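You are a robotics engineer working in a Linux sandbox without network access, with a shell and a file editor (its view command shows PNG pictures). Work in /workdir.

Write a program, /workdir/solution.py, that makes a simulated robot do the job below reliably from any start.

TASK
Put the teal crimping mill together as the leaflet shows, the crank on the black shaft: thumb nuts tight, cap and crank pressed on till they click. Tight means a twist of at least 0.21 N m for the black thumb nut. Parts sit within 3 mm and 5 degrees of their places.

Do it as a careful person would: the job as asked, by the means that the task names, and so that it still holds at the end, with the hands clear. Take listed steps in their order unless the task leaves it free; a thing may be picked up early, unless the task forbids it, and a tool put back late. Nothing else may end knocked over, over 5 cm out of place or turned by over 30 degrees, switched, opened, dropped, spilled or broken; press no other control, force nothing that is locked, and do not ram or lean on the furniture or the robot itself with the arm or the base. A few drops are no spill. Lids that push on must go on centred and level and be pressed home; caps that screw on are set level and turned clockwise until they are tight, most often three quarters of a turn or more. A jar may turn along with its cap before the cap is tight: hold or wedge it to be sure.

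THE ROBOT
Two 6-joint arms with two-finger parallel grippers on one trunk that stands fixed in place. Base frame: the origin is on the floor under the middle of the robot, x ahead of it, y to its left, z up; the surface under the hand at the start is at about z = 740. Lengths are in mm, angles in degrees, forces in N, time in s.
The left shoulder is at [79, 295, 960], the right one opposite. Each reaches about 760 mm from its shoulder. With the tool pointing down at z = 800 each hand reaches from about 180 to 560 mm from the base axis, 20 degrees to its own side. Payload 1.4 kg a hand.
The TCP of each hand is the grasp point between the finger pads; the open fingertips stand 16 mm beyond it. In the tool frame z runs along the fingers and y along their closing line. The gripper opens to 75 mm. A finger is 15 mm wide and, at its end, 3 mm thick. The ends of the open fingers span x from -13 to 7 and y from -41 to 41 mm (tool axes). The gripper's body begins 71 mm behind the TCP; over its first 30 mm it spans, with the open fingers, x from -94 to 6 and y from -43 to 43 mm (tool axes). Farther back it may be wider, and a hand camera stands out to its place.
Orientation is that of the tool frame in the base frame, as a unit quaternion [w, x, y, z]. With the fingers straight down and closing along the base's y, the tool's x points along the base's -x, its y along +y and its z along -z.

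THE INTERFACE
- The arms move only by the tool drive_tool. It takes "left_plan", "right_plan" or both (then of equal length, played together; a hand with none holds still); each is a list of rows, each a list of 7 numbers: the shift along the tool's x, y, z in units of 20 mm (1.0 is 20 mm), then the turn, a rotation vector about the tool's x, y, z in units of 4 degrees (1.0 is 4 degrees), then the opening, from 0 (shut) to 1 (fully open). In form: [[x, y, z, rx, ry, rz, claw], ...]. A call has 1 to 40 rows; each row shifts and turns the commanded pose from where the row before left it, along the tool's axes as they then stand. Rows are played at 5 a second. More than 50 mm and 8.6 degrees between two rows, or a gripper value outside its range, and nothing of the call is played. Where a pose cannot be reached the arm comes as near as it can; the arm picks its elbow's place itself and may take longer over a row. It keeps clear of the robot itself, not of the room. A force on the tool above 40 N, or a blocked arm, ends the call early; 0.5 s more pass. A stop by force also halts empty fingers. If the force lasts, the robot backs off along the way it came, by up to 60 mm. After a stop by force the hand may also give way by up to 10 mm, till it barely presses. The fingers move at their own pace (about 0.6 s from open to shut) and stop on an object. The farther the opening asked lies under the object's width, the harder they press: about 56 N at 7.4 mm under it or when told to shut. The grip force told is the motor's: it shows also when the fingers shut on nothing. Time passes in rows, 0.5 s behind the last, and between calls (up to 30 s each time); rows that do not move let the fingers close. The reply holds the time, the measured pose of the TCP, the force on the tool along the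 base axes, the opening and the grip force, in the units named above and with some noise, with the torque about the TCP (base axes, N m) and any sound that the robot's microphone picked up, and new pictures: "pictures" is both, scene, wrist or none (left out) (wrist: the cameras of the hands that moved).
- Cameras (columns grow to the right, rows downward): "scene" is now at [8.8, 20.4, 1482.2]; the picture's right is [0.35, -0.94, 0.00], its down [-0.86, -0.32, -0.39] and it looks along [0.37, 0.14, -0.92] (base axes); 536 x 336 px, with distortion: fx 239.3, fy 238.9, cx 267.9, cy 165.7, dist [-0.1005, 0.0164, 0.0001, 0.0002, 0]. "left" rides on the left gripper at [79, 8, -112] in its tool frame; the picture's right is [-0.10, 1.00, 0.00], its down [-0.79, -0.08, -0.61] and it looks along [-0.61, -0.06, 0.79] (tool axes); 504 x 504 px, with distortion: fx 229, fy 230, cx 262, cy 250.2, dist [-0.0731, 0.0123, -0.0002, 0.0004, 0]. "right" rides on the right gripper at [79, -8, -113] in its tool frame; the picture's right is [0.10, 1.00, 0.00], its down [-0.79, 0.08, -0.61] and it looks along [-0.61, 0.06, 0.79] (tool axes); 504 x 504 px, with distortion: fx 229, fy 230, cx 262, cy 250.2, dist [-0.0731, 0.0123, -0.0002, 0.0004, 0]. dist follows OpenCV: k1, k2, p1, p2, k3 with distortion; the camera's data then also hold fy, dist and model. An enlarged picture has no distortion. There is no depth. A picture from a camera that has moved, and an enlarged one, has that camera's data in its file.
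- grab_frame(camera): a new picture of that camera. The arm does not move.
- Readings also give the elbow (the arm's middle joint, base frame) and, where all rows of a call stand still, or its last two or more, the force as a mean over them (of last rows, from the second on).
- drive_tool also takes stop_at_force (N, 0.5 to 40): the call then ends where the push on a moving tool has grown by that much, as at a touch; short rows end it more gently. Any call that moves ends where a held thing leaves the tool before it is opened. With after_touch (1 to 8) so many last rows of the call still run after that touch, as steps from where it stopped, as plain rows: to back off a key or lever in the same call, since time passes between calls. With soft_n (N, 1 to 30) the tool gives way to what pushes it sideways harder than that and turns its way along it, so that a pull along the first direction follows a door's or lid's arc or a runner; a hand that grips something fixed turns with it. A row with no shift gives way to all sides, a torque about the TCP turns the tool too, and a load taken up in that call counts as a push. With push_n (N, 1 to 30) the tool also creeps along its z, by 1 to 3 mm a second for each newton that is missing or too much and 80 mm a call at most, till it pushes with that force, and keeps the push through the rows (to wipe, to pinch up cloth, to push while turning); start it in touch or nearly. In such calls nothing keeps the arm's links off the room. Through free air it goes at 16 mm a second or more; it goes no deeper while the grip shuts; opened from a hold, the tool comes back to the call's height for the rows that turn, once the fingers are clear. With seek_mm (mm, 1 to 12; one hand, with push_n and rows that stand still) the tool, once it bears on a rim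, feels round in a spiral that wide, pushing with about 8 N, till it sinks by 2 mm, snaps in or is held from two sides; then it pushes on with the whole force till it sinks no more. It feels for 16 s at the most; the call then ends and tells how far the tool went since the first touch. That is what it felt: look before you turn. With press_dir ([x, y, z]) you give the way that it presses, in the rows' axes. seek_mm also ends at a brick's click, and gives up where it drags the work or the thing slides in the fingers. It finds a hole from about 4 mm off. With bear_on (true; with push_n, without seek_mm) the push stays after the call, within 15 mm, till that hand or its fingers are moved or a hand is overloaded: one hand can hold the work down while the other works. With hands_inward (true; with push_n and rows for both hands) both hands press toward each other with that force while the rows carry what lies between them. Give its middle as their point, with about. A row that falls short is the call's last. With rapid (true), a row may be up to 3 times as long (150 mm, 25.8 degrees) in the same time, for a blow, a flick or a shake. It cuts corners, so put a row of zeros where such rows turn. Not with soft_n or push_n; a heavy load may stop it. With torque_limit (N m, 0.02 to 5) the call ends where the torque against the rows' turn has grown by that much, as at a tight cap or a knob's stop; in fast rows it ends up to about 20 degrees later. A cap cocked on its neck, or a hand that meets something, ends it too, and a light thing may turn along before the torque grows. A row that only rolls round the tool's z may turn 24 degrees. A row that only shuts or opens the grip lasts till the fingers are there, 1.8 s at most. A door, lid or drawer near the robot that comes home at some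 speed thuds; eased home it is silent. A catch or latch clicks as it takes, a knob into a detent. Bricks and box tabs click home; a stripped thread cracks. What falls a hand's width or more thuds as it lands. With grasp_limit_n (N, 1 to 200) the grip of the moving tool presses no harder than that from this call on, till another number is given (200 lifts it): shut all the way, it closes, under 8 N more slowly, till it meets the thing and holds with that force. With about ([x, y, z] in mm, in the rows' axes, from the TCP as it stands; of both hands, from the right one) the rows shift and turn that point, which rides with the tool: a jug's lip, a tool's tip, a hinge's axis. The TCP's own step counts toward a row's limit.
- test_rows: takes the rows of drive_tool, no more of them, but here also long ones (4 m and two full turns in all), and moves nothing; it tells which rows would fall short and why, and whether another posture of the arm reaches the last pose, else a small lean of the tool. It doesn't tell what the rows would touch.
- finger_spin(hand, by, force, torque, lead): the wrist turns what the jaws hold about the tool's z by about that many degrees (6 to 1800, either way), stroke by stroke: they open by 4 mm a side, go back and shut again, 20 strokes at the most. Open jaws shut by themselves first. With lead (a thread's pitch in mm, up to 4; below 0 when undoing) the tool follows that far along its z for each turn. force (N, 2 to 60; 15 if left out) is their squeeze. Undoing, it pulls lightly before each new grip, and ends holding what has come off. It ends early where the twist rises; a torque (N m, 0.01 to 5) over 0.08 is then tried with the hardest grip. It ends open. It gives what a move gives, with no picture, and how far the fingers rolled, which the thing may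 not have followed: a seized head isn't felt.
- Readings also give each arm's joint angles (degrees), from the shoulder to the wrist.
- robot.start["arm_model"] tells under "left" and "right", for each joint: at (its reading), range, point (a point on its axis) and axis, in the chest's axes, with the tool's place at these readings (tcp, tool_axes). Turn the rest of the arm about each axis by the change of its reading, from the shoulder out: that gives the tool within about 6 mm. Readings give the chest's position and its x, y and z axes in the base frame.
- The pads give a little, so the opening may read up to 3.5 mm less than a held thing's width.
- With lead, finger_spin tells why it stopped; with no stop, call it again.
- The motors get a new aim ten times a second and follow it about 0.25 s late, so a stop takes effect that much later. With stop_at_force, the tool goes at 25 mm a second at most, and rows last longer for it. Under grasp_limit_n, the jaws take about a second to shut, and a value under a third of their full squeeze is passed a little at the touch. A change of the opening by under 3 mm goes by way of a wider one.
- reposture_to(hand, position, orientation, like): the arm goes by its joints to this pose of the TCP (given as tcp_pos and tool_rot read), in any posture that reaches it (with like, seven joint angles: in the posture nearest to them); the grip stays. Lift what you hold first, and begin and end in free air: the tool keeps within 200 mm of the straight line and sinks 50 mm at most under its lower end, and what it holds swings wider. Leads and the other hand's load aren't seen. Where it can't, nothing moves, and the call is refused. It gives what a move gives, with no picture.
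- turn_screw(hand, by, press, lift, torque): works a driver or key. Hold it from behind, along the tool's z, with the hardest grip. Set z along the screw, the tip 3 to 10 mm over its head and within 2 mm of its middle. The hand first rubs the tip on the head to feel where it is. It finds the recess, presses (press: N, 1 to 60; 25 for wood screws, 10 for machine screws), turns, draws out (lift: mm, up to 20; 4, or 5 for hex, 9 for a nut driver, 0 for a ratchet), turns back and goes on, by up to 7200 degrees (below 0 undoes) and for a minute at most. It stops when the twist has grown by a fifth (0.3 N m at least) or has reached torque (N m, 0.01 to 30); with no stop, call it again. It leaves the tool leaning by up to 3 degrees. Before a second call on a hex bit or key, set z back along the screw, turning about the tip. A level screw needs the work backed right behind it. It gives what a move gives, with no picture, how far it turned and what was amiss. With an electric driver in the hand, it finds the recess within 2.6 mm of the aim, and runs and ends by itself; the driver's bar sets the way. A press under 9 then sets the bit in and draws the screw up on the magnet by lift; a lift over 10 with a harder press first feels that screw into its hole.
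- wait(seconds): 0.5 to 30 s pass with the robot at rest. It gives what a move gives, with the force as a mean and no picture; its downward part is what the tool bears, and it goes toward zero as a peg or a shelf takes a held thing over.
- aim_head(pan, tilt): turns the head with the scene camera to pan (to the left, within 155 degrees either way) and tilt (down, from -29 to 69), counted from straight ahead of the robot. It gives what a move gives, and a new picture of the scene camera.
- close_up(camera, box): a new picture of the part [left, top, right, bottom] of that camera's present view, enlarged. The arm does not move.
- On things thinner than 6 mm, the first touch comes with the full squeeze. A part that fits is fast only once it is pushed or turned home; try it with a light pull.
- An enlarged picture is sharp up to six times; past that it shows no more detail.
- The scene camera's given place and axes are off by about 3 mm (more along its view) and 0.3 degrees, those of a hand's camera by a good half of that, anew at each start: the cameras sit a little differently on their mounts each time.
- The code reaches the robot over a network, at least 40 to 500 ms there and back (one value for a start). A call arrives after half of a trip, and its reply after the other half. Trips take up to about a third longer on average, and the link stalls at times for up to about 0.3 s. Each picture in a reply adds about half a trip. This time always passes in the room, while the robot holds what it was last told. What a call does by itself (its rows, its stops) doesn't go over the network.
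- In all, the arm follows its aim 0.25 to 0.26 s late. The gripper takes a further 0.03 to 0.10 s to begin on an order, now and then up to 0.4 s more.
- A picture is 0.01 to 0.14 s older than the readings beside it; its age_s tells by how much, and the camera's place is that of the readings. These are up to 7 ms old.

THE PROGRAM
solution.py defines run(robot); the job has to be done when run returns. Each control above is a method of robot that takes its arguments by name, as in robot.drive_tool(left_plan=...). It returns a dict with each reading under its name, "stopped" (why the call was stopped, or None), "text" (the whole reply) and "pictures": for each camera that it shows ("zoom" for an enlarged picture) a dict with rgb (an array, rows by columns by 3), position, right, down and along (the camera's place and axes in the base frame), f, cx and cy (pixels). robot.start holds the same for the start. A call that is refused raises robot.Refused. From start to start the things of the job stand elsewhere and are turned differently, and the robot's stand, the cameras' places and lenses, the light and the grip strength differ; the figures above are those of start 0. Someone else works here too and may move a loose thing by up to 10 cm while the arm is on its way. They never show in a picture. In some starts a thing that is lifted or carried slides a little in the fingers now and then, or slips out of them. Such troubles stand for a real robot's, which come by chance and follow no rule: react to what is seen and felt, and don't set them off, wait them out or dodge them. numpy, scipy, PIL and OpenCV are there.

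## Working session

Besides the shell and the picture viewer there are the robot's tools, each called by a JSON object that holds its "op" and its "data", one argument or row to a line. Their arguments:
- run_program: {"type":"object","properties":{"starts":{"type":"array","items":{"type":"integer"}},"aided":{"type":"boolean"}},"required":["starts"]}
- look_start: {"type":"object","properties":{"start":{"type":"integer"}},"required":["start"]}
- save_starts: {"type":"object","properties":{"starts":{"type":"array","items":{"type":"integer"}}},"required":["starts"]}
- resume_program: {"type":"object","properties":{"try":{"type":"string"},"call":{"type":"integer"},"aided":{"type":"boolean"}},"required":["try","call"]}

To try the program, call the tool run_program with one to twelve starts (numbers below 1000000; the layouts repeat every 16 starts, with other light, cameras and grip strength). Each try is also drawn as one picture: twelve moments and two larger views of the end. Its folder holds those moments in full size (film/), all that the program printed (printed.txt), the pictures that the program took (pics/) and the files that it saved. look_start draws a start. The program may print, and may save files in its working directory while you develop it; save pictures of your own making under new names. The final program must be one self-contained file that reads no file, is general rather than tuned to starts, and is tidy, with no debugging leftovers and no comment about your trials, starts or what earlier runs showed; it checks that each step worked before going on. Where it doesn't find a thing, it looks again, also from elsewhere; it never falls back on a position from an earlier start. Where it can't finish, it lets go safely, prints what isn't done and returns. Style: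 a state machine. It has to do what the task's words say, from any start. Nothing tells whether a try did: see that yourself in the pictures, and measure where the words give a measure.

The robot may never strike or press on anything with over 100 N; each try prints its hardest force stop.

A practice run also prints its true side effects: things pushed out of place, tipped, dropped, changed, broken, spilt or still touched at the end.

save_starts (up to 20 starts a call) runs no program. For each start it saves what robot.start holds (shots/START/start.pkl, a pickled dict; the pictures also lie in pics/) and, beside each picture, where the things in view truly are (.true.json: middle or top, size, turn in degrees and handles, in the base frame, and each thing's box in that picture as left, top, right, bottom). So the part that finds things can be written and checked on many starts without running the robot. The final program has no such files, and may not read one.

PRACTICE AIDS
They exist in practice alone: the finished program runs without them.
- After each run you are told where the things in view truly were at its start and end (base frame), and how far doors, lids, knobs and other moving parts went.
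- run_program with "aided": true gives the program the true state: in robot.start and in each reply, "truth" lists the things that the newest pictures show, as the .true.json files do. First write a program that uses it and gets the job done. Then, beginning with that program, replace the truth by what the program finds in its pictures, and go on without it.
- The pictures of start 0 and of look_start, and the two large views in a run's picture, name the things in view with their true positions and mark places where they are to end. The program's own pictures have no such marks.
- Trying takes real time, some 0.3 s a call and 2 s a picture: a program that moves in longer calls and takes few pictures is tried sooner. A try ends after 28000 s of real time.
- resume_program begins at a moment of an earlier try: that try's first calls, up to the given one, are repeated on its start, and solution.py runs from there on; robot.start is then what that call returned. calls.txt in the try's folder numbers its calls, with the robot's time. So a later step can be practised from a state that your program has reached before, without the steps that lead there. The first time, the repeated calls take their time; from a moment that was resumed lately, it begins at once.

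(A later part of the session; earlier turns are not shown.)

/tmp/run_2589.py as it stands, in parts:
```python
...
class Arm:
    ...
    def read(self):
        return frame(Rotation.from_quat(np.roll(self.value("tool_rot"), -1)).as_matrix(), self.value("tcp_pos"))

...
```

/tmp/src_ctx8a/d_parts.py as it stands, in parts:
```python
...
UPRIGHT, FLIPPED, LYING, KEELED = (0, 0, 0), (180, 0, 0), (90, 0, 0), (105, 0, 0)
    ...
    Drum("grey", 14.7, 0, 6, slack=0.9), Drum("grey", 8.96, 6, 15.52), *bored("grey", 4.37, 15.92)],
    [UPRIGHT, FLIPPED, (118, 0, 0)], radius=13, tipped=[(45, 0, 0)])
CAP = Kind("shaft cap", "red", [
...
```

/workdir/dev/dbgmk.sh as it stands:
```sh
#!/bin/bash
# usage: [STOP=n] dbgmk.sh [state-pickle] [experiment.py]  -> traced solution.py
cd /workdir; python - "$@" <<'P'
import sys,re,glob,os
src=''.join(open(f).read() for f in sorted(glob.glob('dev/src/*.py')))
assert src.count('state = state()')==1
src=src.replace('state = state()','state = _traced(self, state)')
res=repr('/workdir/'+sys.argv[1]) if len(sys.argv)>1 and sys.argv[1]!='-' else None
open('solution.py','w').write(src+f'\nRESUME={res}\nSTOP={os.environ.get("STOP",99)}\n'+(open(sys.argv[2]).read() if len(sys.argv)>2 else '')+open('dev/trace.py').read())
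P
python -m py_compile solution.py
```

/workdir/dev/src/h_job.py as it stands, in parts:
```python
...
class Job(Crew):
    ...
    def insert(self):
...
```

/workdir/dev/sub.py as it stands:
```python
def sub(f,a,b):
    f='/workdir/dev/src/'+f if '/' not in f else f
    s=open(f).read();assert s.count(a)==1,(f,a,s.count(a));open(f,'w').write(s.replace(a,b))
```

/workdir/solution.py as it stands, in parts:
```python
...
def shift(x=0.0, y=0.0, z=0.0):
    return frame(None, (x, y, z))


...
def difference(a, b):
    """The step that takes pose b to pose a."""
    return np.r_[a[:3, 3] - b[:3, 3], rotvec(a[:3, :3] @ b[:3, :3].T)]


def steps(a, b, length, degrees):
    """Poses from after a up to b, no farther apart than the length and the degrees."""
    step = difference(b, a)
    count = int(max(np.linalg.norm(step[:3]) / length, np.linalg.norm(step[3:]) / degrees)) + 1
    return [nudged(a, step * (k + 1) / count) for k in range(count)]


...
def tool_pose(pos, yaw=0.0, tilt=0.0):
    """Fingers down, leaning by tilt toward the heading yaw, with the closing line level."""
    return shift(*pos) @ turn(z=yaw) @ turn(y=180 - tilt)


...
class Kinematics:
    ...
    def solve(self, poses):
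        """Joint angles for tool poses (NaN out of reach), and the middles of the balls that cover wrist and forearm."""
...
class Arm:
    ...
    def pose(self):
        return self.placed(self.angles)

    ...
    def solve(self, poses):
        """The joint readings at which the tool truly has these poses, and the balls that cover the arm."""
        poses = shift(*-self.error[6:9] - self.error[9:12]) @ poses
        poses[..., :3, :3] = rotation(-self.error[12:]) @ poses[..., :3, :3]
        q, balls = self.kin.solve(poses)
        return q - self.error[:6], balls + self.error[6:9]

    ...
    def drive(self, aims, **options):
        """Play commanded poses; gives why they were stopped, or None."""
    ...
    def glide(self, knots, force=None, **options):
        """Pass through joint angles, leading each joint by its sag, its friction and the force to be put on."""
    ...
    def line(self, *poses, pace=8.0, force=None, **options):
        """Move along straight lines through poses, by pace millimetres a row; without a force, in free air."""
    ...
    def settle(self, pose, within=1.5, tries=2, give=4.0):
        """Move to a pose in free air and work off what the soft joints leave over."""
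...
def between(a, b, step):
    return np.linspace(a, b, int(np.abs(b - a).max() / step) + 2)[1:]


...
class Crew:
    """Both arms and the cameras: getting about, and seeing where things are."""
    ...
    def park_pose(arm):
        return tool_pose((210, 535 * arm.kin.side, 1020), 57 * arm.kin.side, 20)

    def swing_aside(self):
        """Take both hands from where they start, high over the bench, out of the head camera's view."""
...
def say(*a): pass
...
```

```bash
cd /workdir; export OMP_NUM_THREADS=1 OPENBLAS_NUM_THREADS=1; python - <<'E'
import sys;sys.path.insert(0,'/workdir/dev')
from sub import sub
sub('d_parts.py','''    [UPRIGHT, FLIPPED, (118, 0, 0)], radius=13, tipped''','''    [UPRIGHT, FLIPPED, (118, 0, 0)], radius=13, odd=[LYING], tipped''')
E
cat dev/t_plan.py; (time dev/r.sh dev/t_plan.py 0 1 2 3 4 5 > /tmp/p1.txt 2>&1) 2>/tmp/t1.txt & (dev/r.sh dev/t_plan.py 6 7 8 9 10 11 > /tmp/p2.txt 2>&1) & cat dev/src/c_vision.py; wait; cat /tmp/p1.txt /tmp/p2.txt /tmp/t1.txt | cut -c1-220
```

```text
import os
def world(s):
    job=Job(FakeRobot(s));f=f'/tmp/world{s}.pkl'
    d=pickle.load(open(f'runs/009_start{s}/survey.pkl','rb'));S=Survey(View(stitch(d["tiles"])),job.room)
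    if not os.path.exists(f):
        job.park=lambda:0;job.head_survey=lambda *a:S;job.survey()
        pickle.dump([p.pose for p in (job.room.mill,*job.room.parts)],open(f,'wb'))
    for p,q in zip((job.room.mill,*job.room.parts),pickle.load(open(f,'rb'))): p.pose=q
    for p in job.room.parts: p.seen=True;p.glimpsed_from=None
    job.room.holders=None;job.room.chart(S);job.truth=d['truth']
    for a in job.arms: a.calibrated=True;a.allows=lambda p:True
    return job
for s in map(int,sys.argv[1:]):
    t0=time.time();job=world(s);line=f'{s} {time.time()-t0:.0f}s mill{job.room.mill.pose[:2,3].round()}';t0=time.time()
    for p in job.room.parts:
        T=[np.linalg.norm(p.middle-t['centre']) for t in job.truth if p.kind.name in t['name']] if p.pose is not None else [999]
        if T and min(T)>14: line+=f' BAD {p.kind.name} {min(T):.0f}'
    n=0
    while job.todo and n<20:
        n+=1
        try: job.plan()
        except Trouble as e: line+=f' X({e})';job.todo.pop(0);continue
        m=job.move;line+=f' {m.part.kind.name[:3]}:{m.arm.name[0]}{angle(m.way.pose[:3,2],-UP):.0f}/{m.cost:.1f}'+('' if m.final else '>')+('N' if m.gape<10 else '')+'R'*m.way.rough
        m.part.pose=m.target
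        if m.part.kind is CRANK: line+=f' w{m.way.width} yaw{heading(m.target[:2,0]):.0f}'
        if m.final: m.part.mounted=True;job.finish()
    print(line,f'{time.time()-t0:.0f}s',flush=True)
# ------------------------------------------------------------------ shapes

def segment(a, b, outward, count):
    """Rows of point, tangent and outward direction along a straight edge."""
    a, b = np.asarray(a, float), np.asarray(b, float)
    along = (np.arange(count) + 0.5)[:, None] / count
    return np.c_[a + (b - a) * along, np.tile(np.r_[unit(b - a), outward], (count, 1))]


def circle(centre, radius, count):
    turns = (np.arange(count) + 0.5) * 2 * np.pi / count
    out = np.c_[np.cos(turns), np.sin(turns), 0 * turns]
    return np.c_[np.asarray(centre) + radius * out, np.cross(UP, out), out]


class Drum:
    """An upright cylinder or blunt cone; slack tells how far flutes or teeth stand out of it and sink into it."""

    def __init__(self, paint, radius, low, high, at=(0, 0), top=None, slack=0.0, rims=(True, True)):
        self.paint, self.low, self.high, self.slack, self.rims = paint, low, high, slack, rims
        self.radii = (radius, radius if top is None else top)
        self.at = np.array(at, float)
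        levels = np.linspace(low, high, int(4 + (high - low) / 10))[1:-1]
        self.core = np.vstack([circle([*at, z], 0.7 * min(self.radii), 6)[:, :3] for z in levels])

    def edges(self, eye):
        rows = []
        toward = eye[:2] - self.at
        for radius, z, shown in zip(self.radii, (self.low, self.high), self.rims):
            if shown:
                rows.append(circle([*self.at, z], radius, int(12 + radius * (1.4 + 4 * min(self.slack, 0.7)))))
        spread = math.acos(min(1, np.mean(self.radii) / np.linalg.norm(toward)))
        for side in (-1, 1):
            bearing = math.atan2(toward[1], toward[0]) + side * spread
            out = np.array([math.cos(bearing), math.sin(bearing), 0])
            ends = [np.r_[self.at, z] + out * (r + 0.8 * self.slack) for r, z in zip(self.radii, (self.low, self.high))]
            rows.append(segment(*ends, out, int(2 + (self.high - self.low) / 5)))
        return np.vstack(rows)

    def hides(self, points, eye):
        ray, start = eye - points, points[:, :2] - self.at
        a, b = (ray[:, :2] ** 2).sum(1) + 1e-12, (start * ray[:, :2]).sum(1)
        root = b * b - a * ((start ** 2).sum(1) - (min(self.radii) - 0.1) ** 2)
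        half = np.sqrt(np.maximum(root, 0))
        lid = (np.array([[self.low + 0.1], [self.high - 0.1]]) - points[:, 2]) / (ray[:, 2] + 1e-9)
        enter = np.maximum(np.maximum((-b - half) / a, lid.min(0)), 0)
        return (root > 0) & (enter < np.minimum(np.minimum((half - b) / a, lid.max(0)), 1))

    def distance(self, points):
        side = np.linalg.norm(points[..., :2] - self.at, axis=-1) - max(self.radii) - self.slack
        lid = np.maximum(self.low - points[..., 2], points[..., 2] - self.high)
        return np.minimum(np.maximum(side, lid), 0) + np.hypot(np.maximum(side, 0), np.maximum(lid, 0))


class Bore:
    """The rim of a hole in a face that looks up (facing 1) or down (facing -1)."""

    slack, core = 0.0, np.zeros((0, 3))

    def __init__(self, paint, radius, z, at=(0, 0), facing=1):
        self.paint, self.radius, self.centre, self.facing = paint, radius, np.r_[at, z], facing

    def edges(self, eye):
        rows = circle(self.centre, self.radius, int(12 + 1.4 * self.radius))
        rows[:, 6:] *= -1
        return rows if (eye[2] - self.centre[2]) * self.facing > 0 else rows[:0]

    def hides(self, points, eye):
        return np.zeros(len(points), bool)

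    def distance(self, points):
        return np.full(points.shape[:-1], np.inf)


class Wire(Bore):
    """A straight edge alone, with the way out of the material."""

    def __init__(self, paint, start, end, outward, count):
        self.paint, self.rows = paint, segment(start, end, unit(outward), count)

    def edges(self, eye):
        return self.rows


class Convex:
    """The points that lie behind every one of the planes; used to tell what is hidden."""

    def __init__(self, normals, offsets):
        self.normals, self.offsets = np.asarray(normals, float), np.asarray(offsets, float)

    def hides(self, points, eye):
        depth = self.offsets - 0.1 - points @ self.normals.T
        rate = (eye - points) @ self.normals.T + 1e-9
        enter = np.where(rate < 0, depth / rate, 0).max(1)
        return np.maximum(enter, 0) < np.where(rate > 0, depth / rate, 1).min(1)


class Block(Convex):
    """A box; its edges are left out within trim of the corners."""

    def __init__(self, paint, low, high, trim=1.0, slack=0.0):
        self.paint, self.trim, self.slack = paint, trim, slack
        self.low, self.high = np.array(low, float), np.array(high, float)
        super().__init__(np.r_[np.eye(3), -np.eye(3)], np.r_[self.high, -self.low])
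        ticks = [np.linspace(a + 2, b - 2, int(1 + (b - a) / 12)) for a, b in zip(low[:2], high[:2])]
        self.core = np.array([(x, y, (low[2] + high[2]) / 2) for x in ticks[0] for y in ticks[1]])

    def edges(self, eye):
        rows, middle, half = [], (self.low + self.high) / 2, (self.high - self.low) / 2
        for axis in np.flatnonzero(half > self.trim + 2):
            for signs in ((1, 1), (1, -1), (-1, 1), (-1, -1)):
                out = np.insert(np.array(signs, float), axis, 0)
                reach = np.eye(3)[axis] * (half[axis] - self.trim)
                centre = middle + out * half
                rows.append(segment(centre - reach, centre + reach, unit(out), int(2 + half[axis] / 4)))
        return np.vstack(rows)

    def distance(self, points):
        gap = np.maximum(self.low - points, points - self.high)
        return np.minimum(gap.max(-1), 0) + np.linalg.norm(np.maximum(gap, 0), axis=-1)


class Moved:
    """A solid at another place in the frame of its body."""

    def __init__(self, solid, offset):
        self.solid, self.offset = solid, np.array(offset, float)
        self.paint, self.slack, self.core = solid.paint, math.hypot(solid.slack, 0.3), solid.core + offset

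    def edges(self, eye):
        return self.solid.edges(eye - self.offset) + np.r_[self.offset, np.zeros(6)]

    def hides(self, points, eye):
        return self.solid.hides(points - self.offset, eye - self.offset)


def hidden(bodies, points, eye):
    """Which points the (solids, pose) bodies hide from the eye."""
    result = np.zeros(len(points), bool)
    for solids, pose in bodies:
        back = inverse(pose)
        local, local_eye = apply(back, points), apply(back, eye)
        for solid in solids:
            result |= solid.hides(local, local_eye)
    return result


# ------------------------------------------------------------------ vision

FAINT, PRIOR_WEIGHT = 0.02, 0.004


def ramp(value, zero, one):
    return np.clip((value - zero) / (one - zero), 0, 1)


def paint_map(rgb, paint):
    """How well each colour suits the paint, from 0 to 1."""
    r, g, b = rgb[..., 0] + 3.0, rgb[..., 1] + 3.0, rgb[..., 2] + 3.0
    bright = np.maximum(np.maximum(r, g), b)
    grey = np.minimum(np.minimum(r, g), b) / bright
    if paint == "teal":
        return ramp(np.minimum(g, b) / r, 1.1, 1.35) * ramp(g / b, 0.65, 0.8)
    if paint == "brass":
        return ramp(b / g, 0.56, 0.42) * ramp(g / r, 0.5, 0.6) * ramp(g / r, 2.2, 1.6)
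    if paint == "red":
        return ramp(g / r, 0.54, 0.42) * ramp(b / g, 1.6, 1.3) * ramp(b / g, 0.5, 0.65)
    if paint == "brown":
        return ramp(g / r, 0.38, 0.48) * ramp(g / r, 0.85, 0.7) * ramp(bright, 170, 130) * ramp(b / g, 0.5, 0.65)
    if paint == "wood":
        return ramp(b / r, 0.68, 0.56) * ramp(g / r, 0.55, 0.64) * ramp(g / r, 0.95, 0.87)
    if paint == "black":
        return ramp(bright, 105, 70) * ramp(grey, 0.5, 0.7)
    return ramp(grey, 0.45, 0.6) * (ramp(bright, 35, 60) if paint == "grey" else 1)


class View:
    """A picture with its lens, the place of its camera and what stands in front of the scene."""

    def __init__(self, picture):
        self.rgb = picture["rgb"].astype(np.float32)
        self.size = np.array(self.rgb.shape[1::-1])
        self.focal = np.array([picture["f"], picture.get("fy", picture["f"])])
        self.centre = np.array([picture["cx"], picture["cy"]]) - 0.5
        self.dist = np.array(picture.get("dist", np.zeros(5)), float)
        axes = np.array([picture["right"], picture["down"], picture["along"]]).T
        self.pose = frame(nearest_rotation(axes), picture["position"])
        self.screens = []
        self.bare = np.zeros(self.rgb.shape[:2], np.float32)
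        self.masked = np.zeros(self.rgb.shape[:2], bool)
        self.blurs, self.fields = {}, {}

    @property
    def eye(self):
        return self.pose[:3, 3]

    def project(self, points):
        local = apply(inverse(self.pose), points)
        depth = np.maximum(local[..., 2], 1e-3)
        x, y = local[..., 0] / depth, local[..., 1] / depth
        r, k = np.minimum(x * x + y * y, 4), self.dist
        gain = 1 + r * (k[0] + r * k[1])
        return np.stack([x * gain + 2 * k[2] * x * y + k[3] * (r + 2 * x * x),
                         y * gain + 2 * k[3] * x * y + k[2] * (r + 2 * y * y)], -1) * self.focal + self.centre

    def shows(self, points, bodies=()):
        """Which points lie in the picture with nothing known in front of them."""
        pixels = self.project(points)
        inside = np.clip(pixels, 2, self.size - 3)
        column, row = inside.astype(int).T
        return (inside == pixels).all(1) & ~self.masked[row, column] & ~hidden([*bodies, *self.screens], points, self.eye)

    def sample(self, pixels, blur=0.6):
        blur = round(2 ** (round(2 * math.log2(max(blur, 0.5))) / 2), 2)
        if blur not in self.blurs:
            self.blurs[blur] = cv2.GaussianBlur(self.rgb, (0, 0), blur)
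        return cv2.remap(self.blurs[blur], pixels.astype(np.float32), None, cv2.INTER_LINEAR,
                         borderMode=cv2.BORDER_REPLICATE)

    def ridges(self, pixels, blur):
        """Edges at the pixels, faint and strong ones alike, as the cosine and sine of twice their direction."""
        if not self.fields:
            light = np.log(cv2.GaussianBlur(self.rgb, (0, 0), 0.9) + 25)
            light = 2 * light - 1.2 * light.mean(-1, keepdims=True)
            x, y = (cv2.Sobel(light, cv2.CV_32F, *order, scale=0.125) for order in ((1, 0), (0, 1)))
            energy = cv2.dilate((x * x + y * y).sum(-1), np.ones((3, 3))) + FAINT ** 2
            self.fields[0] = np.dstack([(x * x - y * y).sum(-1), 2 * (x * y).sum(-1)]) / energy[..., None]
        level = max(1, round(2 * math.log2(max(blur, 0.5)) + 2))
        if level not in self.fields:
            blur = 2 ** (level / 2 - 1)
            self.fields[level] = cv2.GaussianBlur(self.fields[0], (0, 0), blur) * math.hypot(1, blur / 1.2)
        return cv2.remap(self.fields[level], pixels.astype(np.float32), None, cv2.INTER_LINEAR)


def contrast(a, b):
    """Strength of the edge between two colours, from 0 to 1; hue counts more than shade."""
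    step, both = a - b, a + b + 20
    length = np.sqrt(np.einsum("...i,...i", both, both))
    shade = np.einsum("...i,...i", step, both) / length
    hue = np.maximum(np.einsum("...i,...i", step, step) - shade ** 2, 0)
    strength = np.sqrt(0.5 * shade ** 2 + 12 * hue) / (0.29 * length + 15)
    return strength / (strength + 0.3)


class Outline:
    """The visible edge points of a body in a view, and how they move with a small step of the body."""

    def __init__(self, view, solids, pose, others):
        eye = apply(inverse(pose), view.eye)
        rows = [solid.edges(eye) for solid in solids]
        owner = np.concatenate([np.full(len(r), i) for i, r in enumerate(rows)])
        rows = np.vstack(rows)
        points = apply(pose, rows[:, :3])
        keep = view.shows(points, [(solids, pose), *others])
        rows, owner, points = rows[keep], owner[keep], points[keep]
        self.count, self.owner, self.points = len(rows), owner, points
        self.pixels = view.project(points)
        lever = points - pose[:3, 3]
        moves = [np.tile(e, (self.count, 1)) for e in np.eye(3)]
        moves += [np.cross(e, lever) * math.radians(1) for e in np.eye(3)]
        self.motion = np.stack([(view.project(points + 0.1 * m) - self.pixels) * 10 for m in moves], -1)
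        tangent = unit(np.einsum("nij,nj->ni", self.motion[..., :3], rows[:, 3:6] @ pose[:3, :3].T))
        outward = np.einsum("nij,nj->ni", self.motion[..., :3], rows[:, 6:] @ pose[:3, :3].T)
        self.tangent = tangent
        self.normal = tangent[:, ::-1] * [1, -1]
        self.normal *= np.where((self.normal * outward).sum(1) < 0, -1, 1)[:, None]
        self.slope = np.einsum("ni,nij->nj", self.normal, self.motion)
        self.scale = view.focal[0] / np.linalg.norm(points - view.eye, axis=1)
        self.slack = np.array([solids[i].slack for i in owner]) * (self.normal * outward).sum(1)
        self.paints = np.array([solids[i].paint for i in owner])

    def suits(self, colours):
        """Weight of edge points, by the colour found just inside them."""
        weight = np.empty(colours.shape[:-1], np.float32)
        for paint in set(self.paints):
            weight[..., self.paints == paint] = paint_map(colours[..., self.paints == paint, :], paint)
        return 0.15 + 0.85 * weight

    def scores(self, view, steps, reach):
        """Mean edge evidence along the outline for each of the steps."""
        pixels = self.pixels + (steps @ self.motion.reshape(-1, 6).T).reshape(len(steps), -1, 2)
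        offset = self.normal * np.hypot(reach, self.slack)[:, None]
        inner, outer = view.sample(pixels - offset, reach / 2), view.sample(pixels + offset, reach / 2)
        deeper = view.sample(pixels - offset - 1.5 * self.normal, reach / 2)
        return (contrast(inner, outer) * self.suits(deeper)).mean(1)

    def agreement(self, view, steps, blur):
        """For each of the steps, how well edges in the picture run along the outline, from -1 to 1."""
        pixels = self.pixels + (steps @ self.motion.reshape(-1, 6).T).reshape(len(steps), -1, 2)
        x, y = self.normal.T
        weight = 1 / (1 + (self.slack / (0.3 + blur)) ** 2)
        ways = np.float32(np.c_[x * x - y * y, 2 * x * y] * (weight / weight.sum())[:, None])
        return view.ridges(pixels, blur).reshape(len(steps), -1) @ ways.ravel()

    def snap(self, view, reach):
        """Offset of the nearest clear edge along each normal, in pixels, and its strength."""
        span = reach + self.slack.max(initial=0)
        offsets = np.arange(-math.ceil(span) - 2, math.ceil(span) + 2.1, 0.5)
        pixels = self.pixels + offsets[:, None, None] * self.normal
        profile = sum(view.sample(pixels + k * self.tangent) for k in (-1, 0, 1)) / 3
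        gradient = np.linalg.norm(profile[3:-1] - profile[1:-3], axis=-1)
        suits = self.suits(view.sample(pixels[:-4] - 1.5 * self.normal))
        strength = contrast(profile[:-4], profile[4:]) * (0.5 + 0.5 * suits)
        peak = (gradient[1:-1] >= gradient[2:]) & (gradient[1:-1] >= gradient[:-2])
        near = np.exp(-0.5 * (offsets[3:-3, None] / (reach + self.slack)) ** 2)
        best, index = np.argmax(strength[1:-1] * peak * near, 0) + 1, np.arange(self.count)
        a, b, c = (gradient[best + k, index] for k in (-1, 0, 1))
        fine = np.clip(0.25 * (a - c) / (a - 2 * b + c - 1e-6), -0.25, 0.25)
        return offsets[2:-2][best] + fine, strength[best, index] * peak[best - 1, index]


def filled(view, solids, pose, steps):
    """For each small step of a body, how well the picture shows its paints where the body would be."""
    points = apply(pose, np.vstack([solid.core for solid in solids]))
    paints = np.concatenate([np.full(len(solid.core), solid.paint) for solid in solids])
    moved = points + steps[:, None, :3] + np.cross(np.radians(steps[:, None, 3:]), points - pose[:3, 3])
    pixels = view.project(moved).astype(np.float32)
    colours, weight = view.sample(pixels, 1.0), 1 - cv2.remap(view.bare, pixels, None, cv2.INTER_NEAREST)
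    for paint in set(paints):
        weight[:, paints == paint] *= paint_map(colours[:, paints == paint], paint)
    shown = view.shows(points)
    return (weight * shown).sum(1) / max(shown.sum(), 1)


class Fit:
    """Where a body was seen: pose, what the pictures tell about it, and how well its edges were found."""

    def __init__(self, pose, information=None, support=0.0, count=0, surprise=0.0):
        self.pose, self.support, self.count = pose, support, count
        self.merit = support - PRIOR_WEIGHT * surprise
        self.information = np.zeros((6, 6)) if information is None else information


def spread(*sigmas):
    """Prior of a pose as a matrix whose columns are steps of one standard deviation."""
    return np.diag(np.array(sigmas, float))


def about(prior, pose, point):
    """The prior of a pose whose turns go about a point instead of its own origin."""
    return prior + np.r_[np.radians(np.cross(prior[3:].T, pose[:3, 3] - point)).T, 0 * prior[3:]]


def search(view, solids, pose, prior, others, tries):
    """Steps within the prior, well apart from each other, that lay the outline roughly on edges."""
    outline, random, size = Outline(view, solids, pose, others), np.random.default_rng(1), prior.shape[1]
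    if outline.count < 8:
        return []
    _, strays, axes = np.linalg.svd(outline.slope @ prior / math.sqrt(outline.count), full_matrices=False)
    blur = 1.0
    while np.maximum(2.5 * strays / blur, 1).prod() > tries:
        blur *= 1.2
    states = 1.4 * random.standard_normal((tries, size)) * np.minimum(strays / blur, 1) @ axes
    while True:
        scores = outline.agreement(view, states @ prior.T, blur) - PRIOR_WEIGHT * (states ** 2).sum(1)
        states, peaks = states[np.argsort(-scores)], []
        for _ in range(10 if blur > 1.5 else 3):
            peaks += list(states[:1])
            states = states[np.linalg.norm((states - peaks[-1]) @ axes.T * strays, axis=1) > 1.5 + blur]
        if blur <= 1.5:
            return peaks
        jumps = random.standard_normal((tries // 20, 1, size)) / np.hypot(strays / blur * 1.5, 2) @ axes
        states, blur = np.vstack([peaks, *(peaks + jumps)]), blur / 1.5


def refine(views, solids, pose, prior, others, state):
    """Draw the outline onto the nearest edges, starting from a step within the prior."""
    for reach in (3.0, 2.5, 2.0, 1.5, 1.5):
        outlines = [(view, Outline(view, solids, nudged(pose, prior @ state), others)) for view in views]
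        outlines = [(view, outline) for view, outline in outlines if outline.count >= 4]
        if not outlines:
            return Fit(pose)
        offset, strength = np.concatenate([outline.snap(view, reach) for view, outline in outlines], 1)
        slope, scale, slack = (np.concatenate([getattr(outline, key) for _, outline in outlines])
                               for key in ("slope", "scale", "slack"))
        noise = np.hypot(np.hypot(reach / 4, 0.05 * scale), 0.7 * slack)
        step, design = np.zeros(len(state)), slope @ prior
        for _ in range(4):
            miss = (offset - design @ step) / noise
            weight = 0.25 * ramp(strength, 0.05, 0.3) / noise ** 2 / (1 + miss ** 2 / 2)
            step = np.linalg.solve(design.T * weight @ design + np.eye(len(state)),
                                   design.T @ (weight * offset) - state)
        state = state + step
    support = sum(outline.count * outline.agreement(view, (prior @ step)[None], 1.4)[0] for view, outline in outlines)
    support = max(0.0, float(support) / len(slope))
    return Fit(nudged(pose, prior @ state), slope.T * weight @ slope, support, len(slope), state @ state)


def align(views, solids, pose, prior, others=(), tries=1200):
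    """Fit a body's outline to the edges in the views, starting from a pose with a prior."""
    states = [np.zeros(prior.shape[1]), *search(views[0], solids, pose, prior, others, tries)]
    fits = [refine(views, solids, pose, prior, others, state) for state in states]
    return max(fits, key=lambda fit: fit.merit + 0.03 * (fit is fits[0]))

0 2s mill[382.  42.] bra:l0/0.7 bra:l38/1.3 sil:l68/1.7 bla:l12/0.0 bri:r32/2.7 thu:l0/0.2 thu:l0/0.2 gea:l22/0.1 gea:r12/1.2 sha:l12/0.6 cra:l60/7.6 w18 yaw120 40s
1 2s mill[476.  42.] bra:l0/0.7 bra:l38/1.3 sil:l60/1.6 bla:l22/0.1 bri:r32/4.9 thu:l0/0.2 thu:r0/0.4 gea:l12/0.0 gea:l22/0.1 sha:l12/0.6 cra:r90/3.9 w18 yaw-180 47s
2 1s mill[467. -14.] BAD silver shafted roller 14 bra:l0/0.7 bra:l38/1.3 sil:l115/8.8> sil:l68/1.8 bla:l22/0.1 bri:r32/2.7 thu:l0/0.2 thu:r22/5.4 gea:r22/0.1 gea:l22/0.1 sha:l22/0.7 cra:r60/3.6 w18 yaw-165 55s
3 1s mill[431. -69.] bra:l0/0.7 bra:l38/1.3 sil:r68/1.7 bla:l22/0.1 bri:r32/2.7 thu:r0/0.2 thu:l44/1.0 gea:r12/0.0 gea:r32/0.3 sha:r12/0.6 cra:r60/3.5 w18 yaw-165 51s
4 2s mill[426. -18.] bra:r0/0.7 bra:l38/1.3 sil:r60/2.1 bla:l12/0.1 bri:r32/2.7 thu:l0/0.2 thu:r22/0.5 gea:l12/0.0 gea:r12/0.0 sha:r12/0.6 cra:r90/10.1> w18 yaw30 cra:r60/3.5 w18 yaw-165 51s
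5 2s mill[478.  89.] bra:l38/1.3 bra:l32/1.4 sil:r60/1.6 bla:l12/0.0 bri:r12/7.9> bri:l32/2.0 thu:l0/0.2 thu:r32/0.7 gea:l12/0.0 gea:l32/2.8 sha:l12/0.6 cra:r75/3.7 w18 yaw-165 58s
6 2s mill[377. -58.] bra:l0/0.7 bra:l25/3.1 sil:l60/3.2 bla:l12/0.0 bri:r32/2.7 thu:l0/0.2 thu:r0/0.5 gea:l12/0.0 gea:r12/1.2 sha:l0/0.7 cra:l90/8.1> w5 yaw-90 cra:l90/2.8 w5 yaw-30 45s
7 1s mill[375.  -5.] bra:l0/0.7 bra:l38/1.3 sil:l48/1.7 bla:l12/0.0 bri:r32/2.7 thu:r22/0.6 thu:l12/0.9 gea:r12/0.0 gea:r22/0.2 sha:r0/0.7 cra:r60/3.5 w18 yaw-150 49s
8 2s mill[425. -10.] bra:l0/0.7 bra:r38/1.3 sil:l90/7.4> sil:l68/1.7 bla:l12/0.0 bri:r32/3.2 thu:l0/0.2 thu:l32/1.2 gea:r12/0.0 gea:l12/0.1 sha:l12/0.6 cra:r60/3.6 w18 yaw-165 61s
9 2s mill[377. -61.] bra:l0/0.7 bra:r38/1.3 sil:l60/2.0 bla:l12/0.0 bri:r32/2.7 thu:l0/0.2 thu:l25/1.4 gea:l12/0.0 gea:r12/0.0 sha:r12/0.6 cra:l60/3.3 w18 yaw-75 52s
10 1s mill[480.  -7.] bra:l0/0.7 bra:l38/1.3 sil:l60/1.6 bla:l22/0.1 bri:r22/5.5 thu:l0/0.2 thu:r22/0.5 gea:r22/0.1 gea:r22/0.1 sha:r22/0.7 cra:r60/3.6 w18 yaw-165 47s
11 2s mill[429.  40.] bra:l0/0.7 bra:l38/1.3 sil:r60/1.7 bla:l12/0.0 bri:r32/3.5 thu:l0/0.2 thu:l0/0.2 gea:l12/0.0 gea:l12/0.0 sha:l22/0.9 cra:r90/8.9> w5 yaw-120 cra:r60/3.6 w18 yaw-165 42s

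real	5m12.839s
user	5m7.179s
sys	0m0.962s
```

```bash
cd /workdir; cat > dev/mk.sh <<'E'
#!/bin/bash
# build solution.py from the sources (without say lines) plus the given extra files
cd /workdir; (cat dev/src/*.py | grep -v "^ *say("; [ $# -gt 0 ] && cat "$@") > solution.py; python -c "import solution"
E
cat > /tmp/e.py <<'E'

def run(robot):
    np.set_printoptions(precision=1,suppress=True)
    c=Crew(robot);c.swing_aside();L=c.arms[0]
    def mv(pose,tag):
        q=L.solve(pose[None])[0][0]
        if L.adrift: L.line(L.pose)
        L.glide(between(L.angles,q,4));print(tag,difference(pose,L.pose)[:3],L.sag);L.settle(pose,3,give=50)
    A,B=tool_pose((330,100,930),0,0),c.park_pose(L)
    mv(A,'A');mv(B,'B');mv(A,'A')
    print(L.drive(steps(L.aim,shift(x=230)@L.aim,30,5)),L.read[:3,3],c.link.reading['text'][-200:].replace('\n','|'))
    mv(A,'A');mv(B,'B');mv(A,'A')
    mv(tool_pose((230,100,850),0,0),'C')
    print(L.drive(steps(L.aim,shift(-100,0,-60)@L.aim,20,5)),L.read[:3,3])
    mv(A,'A');mv(B,'B');mv(A,'A')
E
dev/mk.sh /tmp/e.py; awk 'length>120' dev/src/*.py | wc -l; awk 'length>130' dev/src/*.py | wc -l; python -m pyflakes solution.py; python -m vulture solution.py
```

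```text
16
2
python3.13: No module named pyflakes
python3.13: No module named vulture
```

{"op": "run_program", "data": {
  "starts": [5],
  "aided": true
}}

```text
start 5: the program ran to its end; ended at 60 s after 23 calls; force stops 0; side effects: none; picture: runs/038_start5/film.png
truly, at the start (base frame, mm): brass bush middle [563.0, 157.0, 749.0], turned -81.0 degrees; silver shafted roller middle [361.0, 64.0, 754.0], turned -107.0 degrees; nylon gear middle [615.0, 91.0, 748.0], turned -6.0 degrees; brass bush middle [579.0, 404.0, 749.0], turned -40.0 degrees; black shafted roller middle [487.0, 290.0, 808.0], turned -58.0 degrees; nylon gear middle [387.0, 167.0, 748.0], turned 36.0 degrees; bridge bar middle [492.0, -149.0, 762.0], turned -79.0 degrees; black thumb nut middle [342.0, -2.0, 748.0], turned -5.0 degrees; black thumb nut middle [574.0, -48.0, 748.0], turned 118.0 degrees; red shaft cap middle [378.0, 118.0, 746.0], turned 86.0 degrees; red crank middle [330.0, -70.0, 749.0], turned -124.0 degrees; parts board middle [466.0, -154.0, 752.0], turned -79.0 degrees; roller block middle [506.0, 260.0, 753.0], turned -58.0 degrees; large petal middle [354.0, -360.0, 767.0], turned 0.0 degrees; large petal middle [354.0, -430.0, 767.0], turned 0.0 degrees; large petal middle [484.0, -360.0, 767.0], turned 0.0 degrees
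truly, at the end (base frame, mm): brass bush middle [563.0, 157.0, 749.0], turned -81.0 degrees; silver shafted roller middle [361.0, 64.0, 754.0], turned -107.0 degrees; nylon gear middle [615.0, 91.0, 748.0], turned -6.0 degrees; black shafted roller middle [487.0, 290.0, 808.0], turned -58.0 degrees; nylon gear middle [387.0, 167.0, 748.0], turned 36.0 degrees; bridge bar middle [492.0, -149.0, 762.0], turned -79.0 degrees; black thumb nut middle [342.0, -2.0, 748.0], turned -5.0 degrees; black thumb nut middle [574.0, -48.0, 748.0], turned 118.0 degrees; red shaft cap middle [378.0, 118.0, 746.0], turned 86.0 degrees; red crank middle [330.0, -70.0, 749.0], turned -124.0 degrees; large petal middle [354.0, -570.0, 767.0], turned 0.0 degrees; large petal middle [354.0, -500.0, 767.0], turned 0.0 degrees; roller block middle [506.0, 260.0, 753.0], turned -58.0 degrees; petal drying bar middle [323.0, -465.0, 750.0], turned -90.0 degrees; large petal middle [354.0, -430.0, 767.0], turned 0.0 degrees; large petal middle [354.0, -360.0, 767.0], turned 0.0 degrees
A [-0.1 -0.1 -1.2] [ 0.2 -0.2  0.5 -0.5  0.3 -0.2]
B [-0.1 -1.5  0.8] [ 0.2 -0.2  0.2  0.   0.1 -0. ]
A [2.  1.8 2.2] [-0.1 -0.4 -0.   0.2  0.2 -0.6]
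out of reach [450.1  99.1 937.3] , -6.9, 0.0, 101.9, 65.2, 90.2, -0.5]|right_elbow: [58.2, -291.8, 1221.7]|chest position: [0.1, 0.0, 960.1]|chest axes: [[1.0, 0.0, 0.0], [0.0, 1.0, 0.0], [0.0, 0.0, 1.0]]|head pan, tilt: [10.9, 60.6]
A [-0.8  2.4 -0.7] [-0.3 -0.4  0.5  0.2  0.1 -0.6]
B [5.  4.8 2. ] [-0.2  0.8 -1.   0.2 -0.3 -0.5]
A [-4.   5.8  2.5] [-0.4 -0.7  0.4  0.2  0.3 -0.9]
C [-1.2  0.1  0.1] [-0.2 -0.9  0.6  0.4  0.3 -0.7]
out of reach [172.4  98.5 815.7]
A [ 1.4 -3.   0.7] [-0.  -0.9  0.4 -0.   0.  -0.4]
B [ 2.1  4.1 -1.3] [-0.3  0.3 -0.3 -0.1 -0.5 -0.3]
A [-1.7  3.5  3.2] [-0.1 -0.8  0.3  0.1  0.4 -0.9]
```

```bash
cd /workdir; rm -rf /tmp/src_ctx9a; cp -r dev/src /tmp/src_ctx9a; dev/dbgmk.sh
```

```text
(no output)
```

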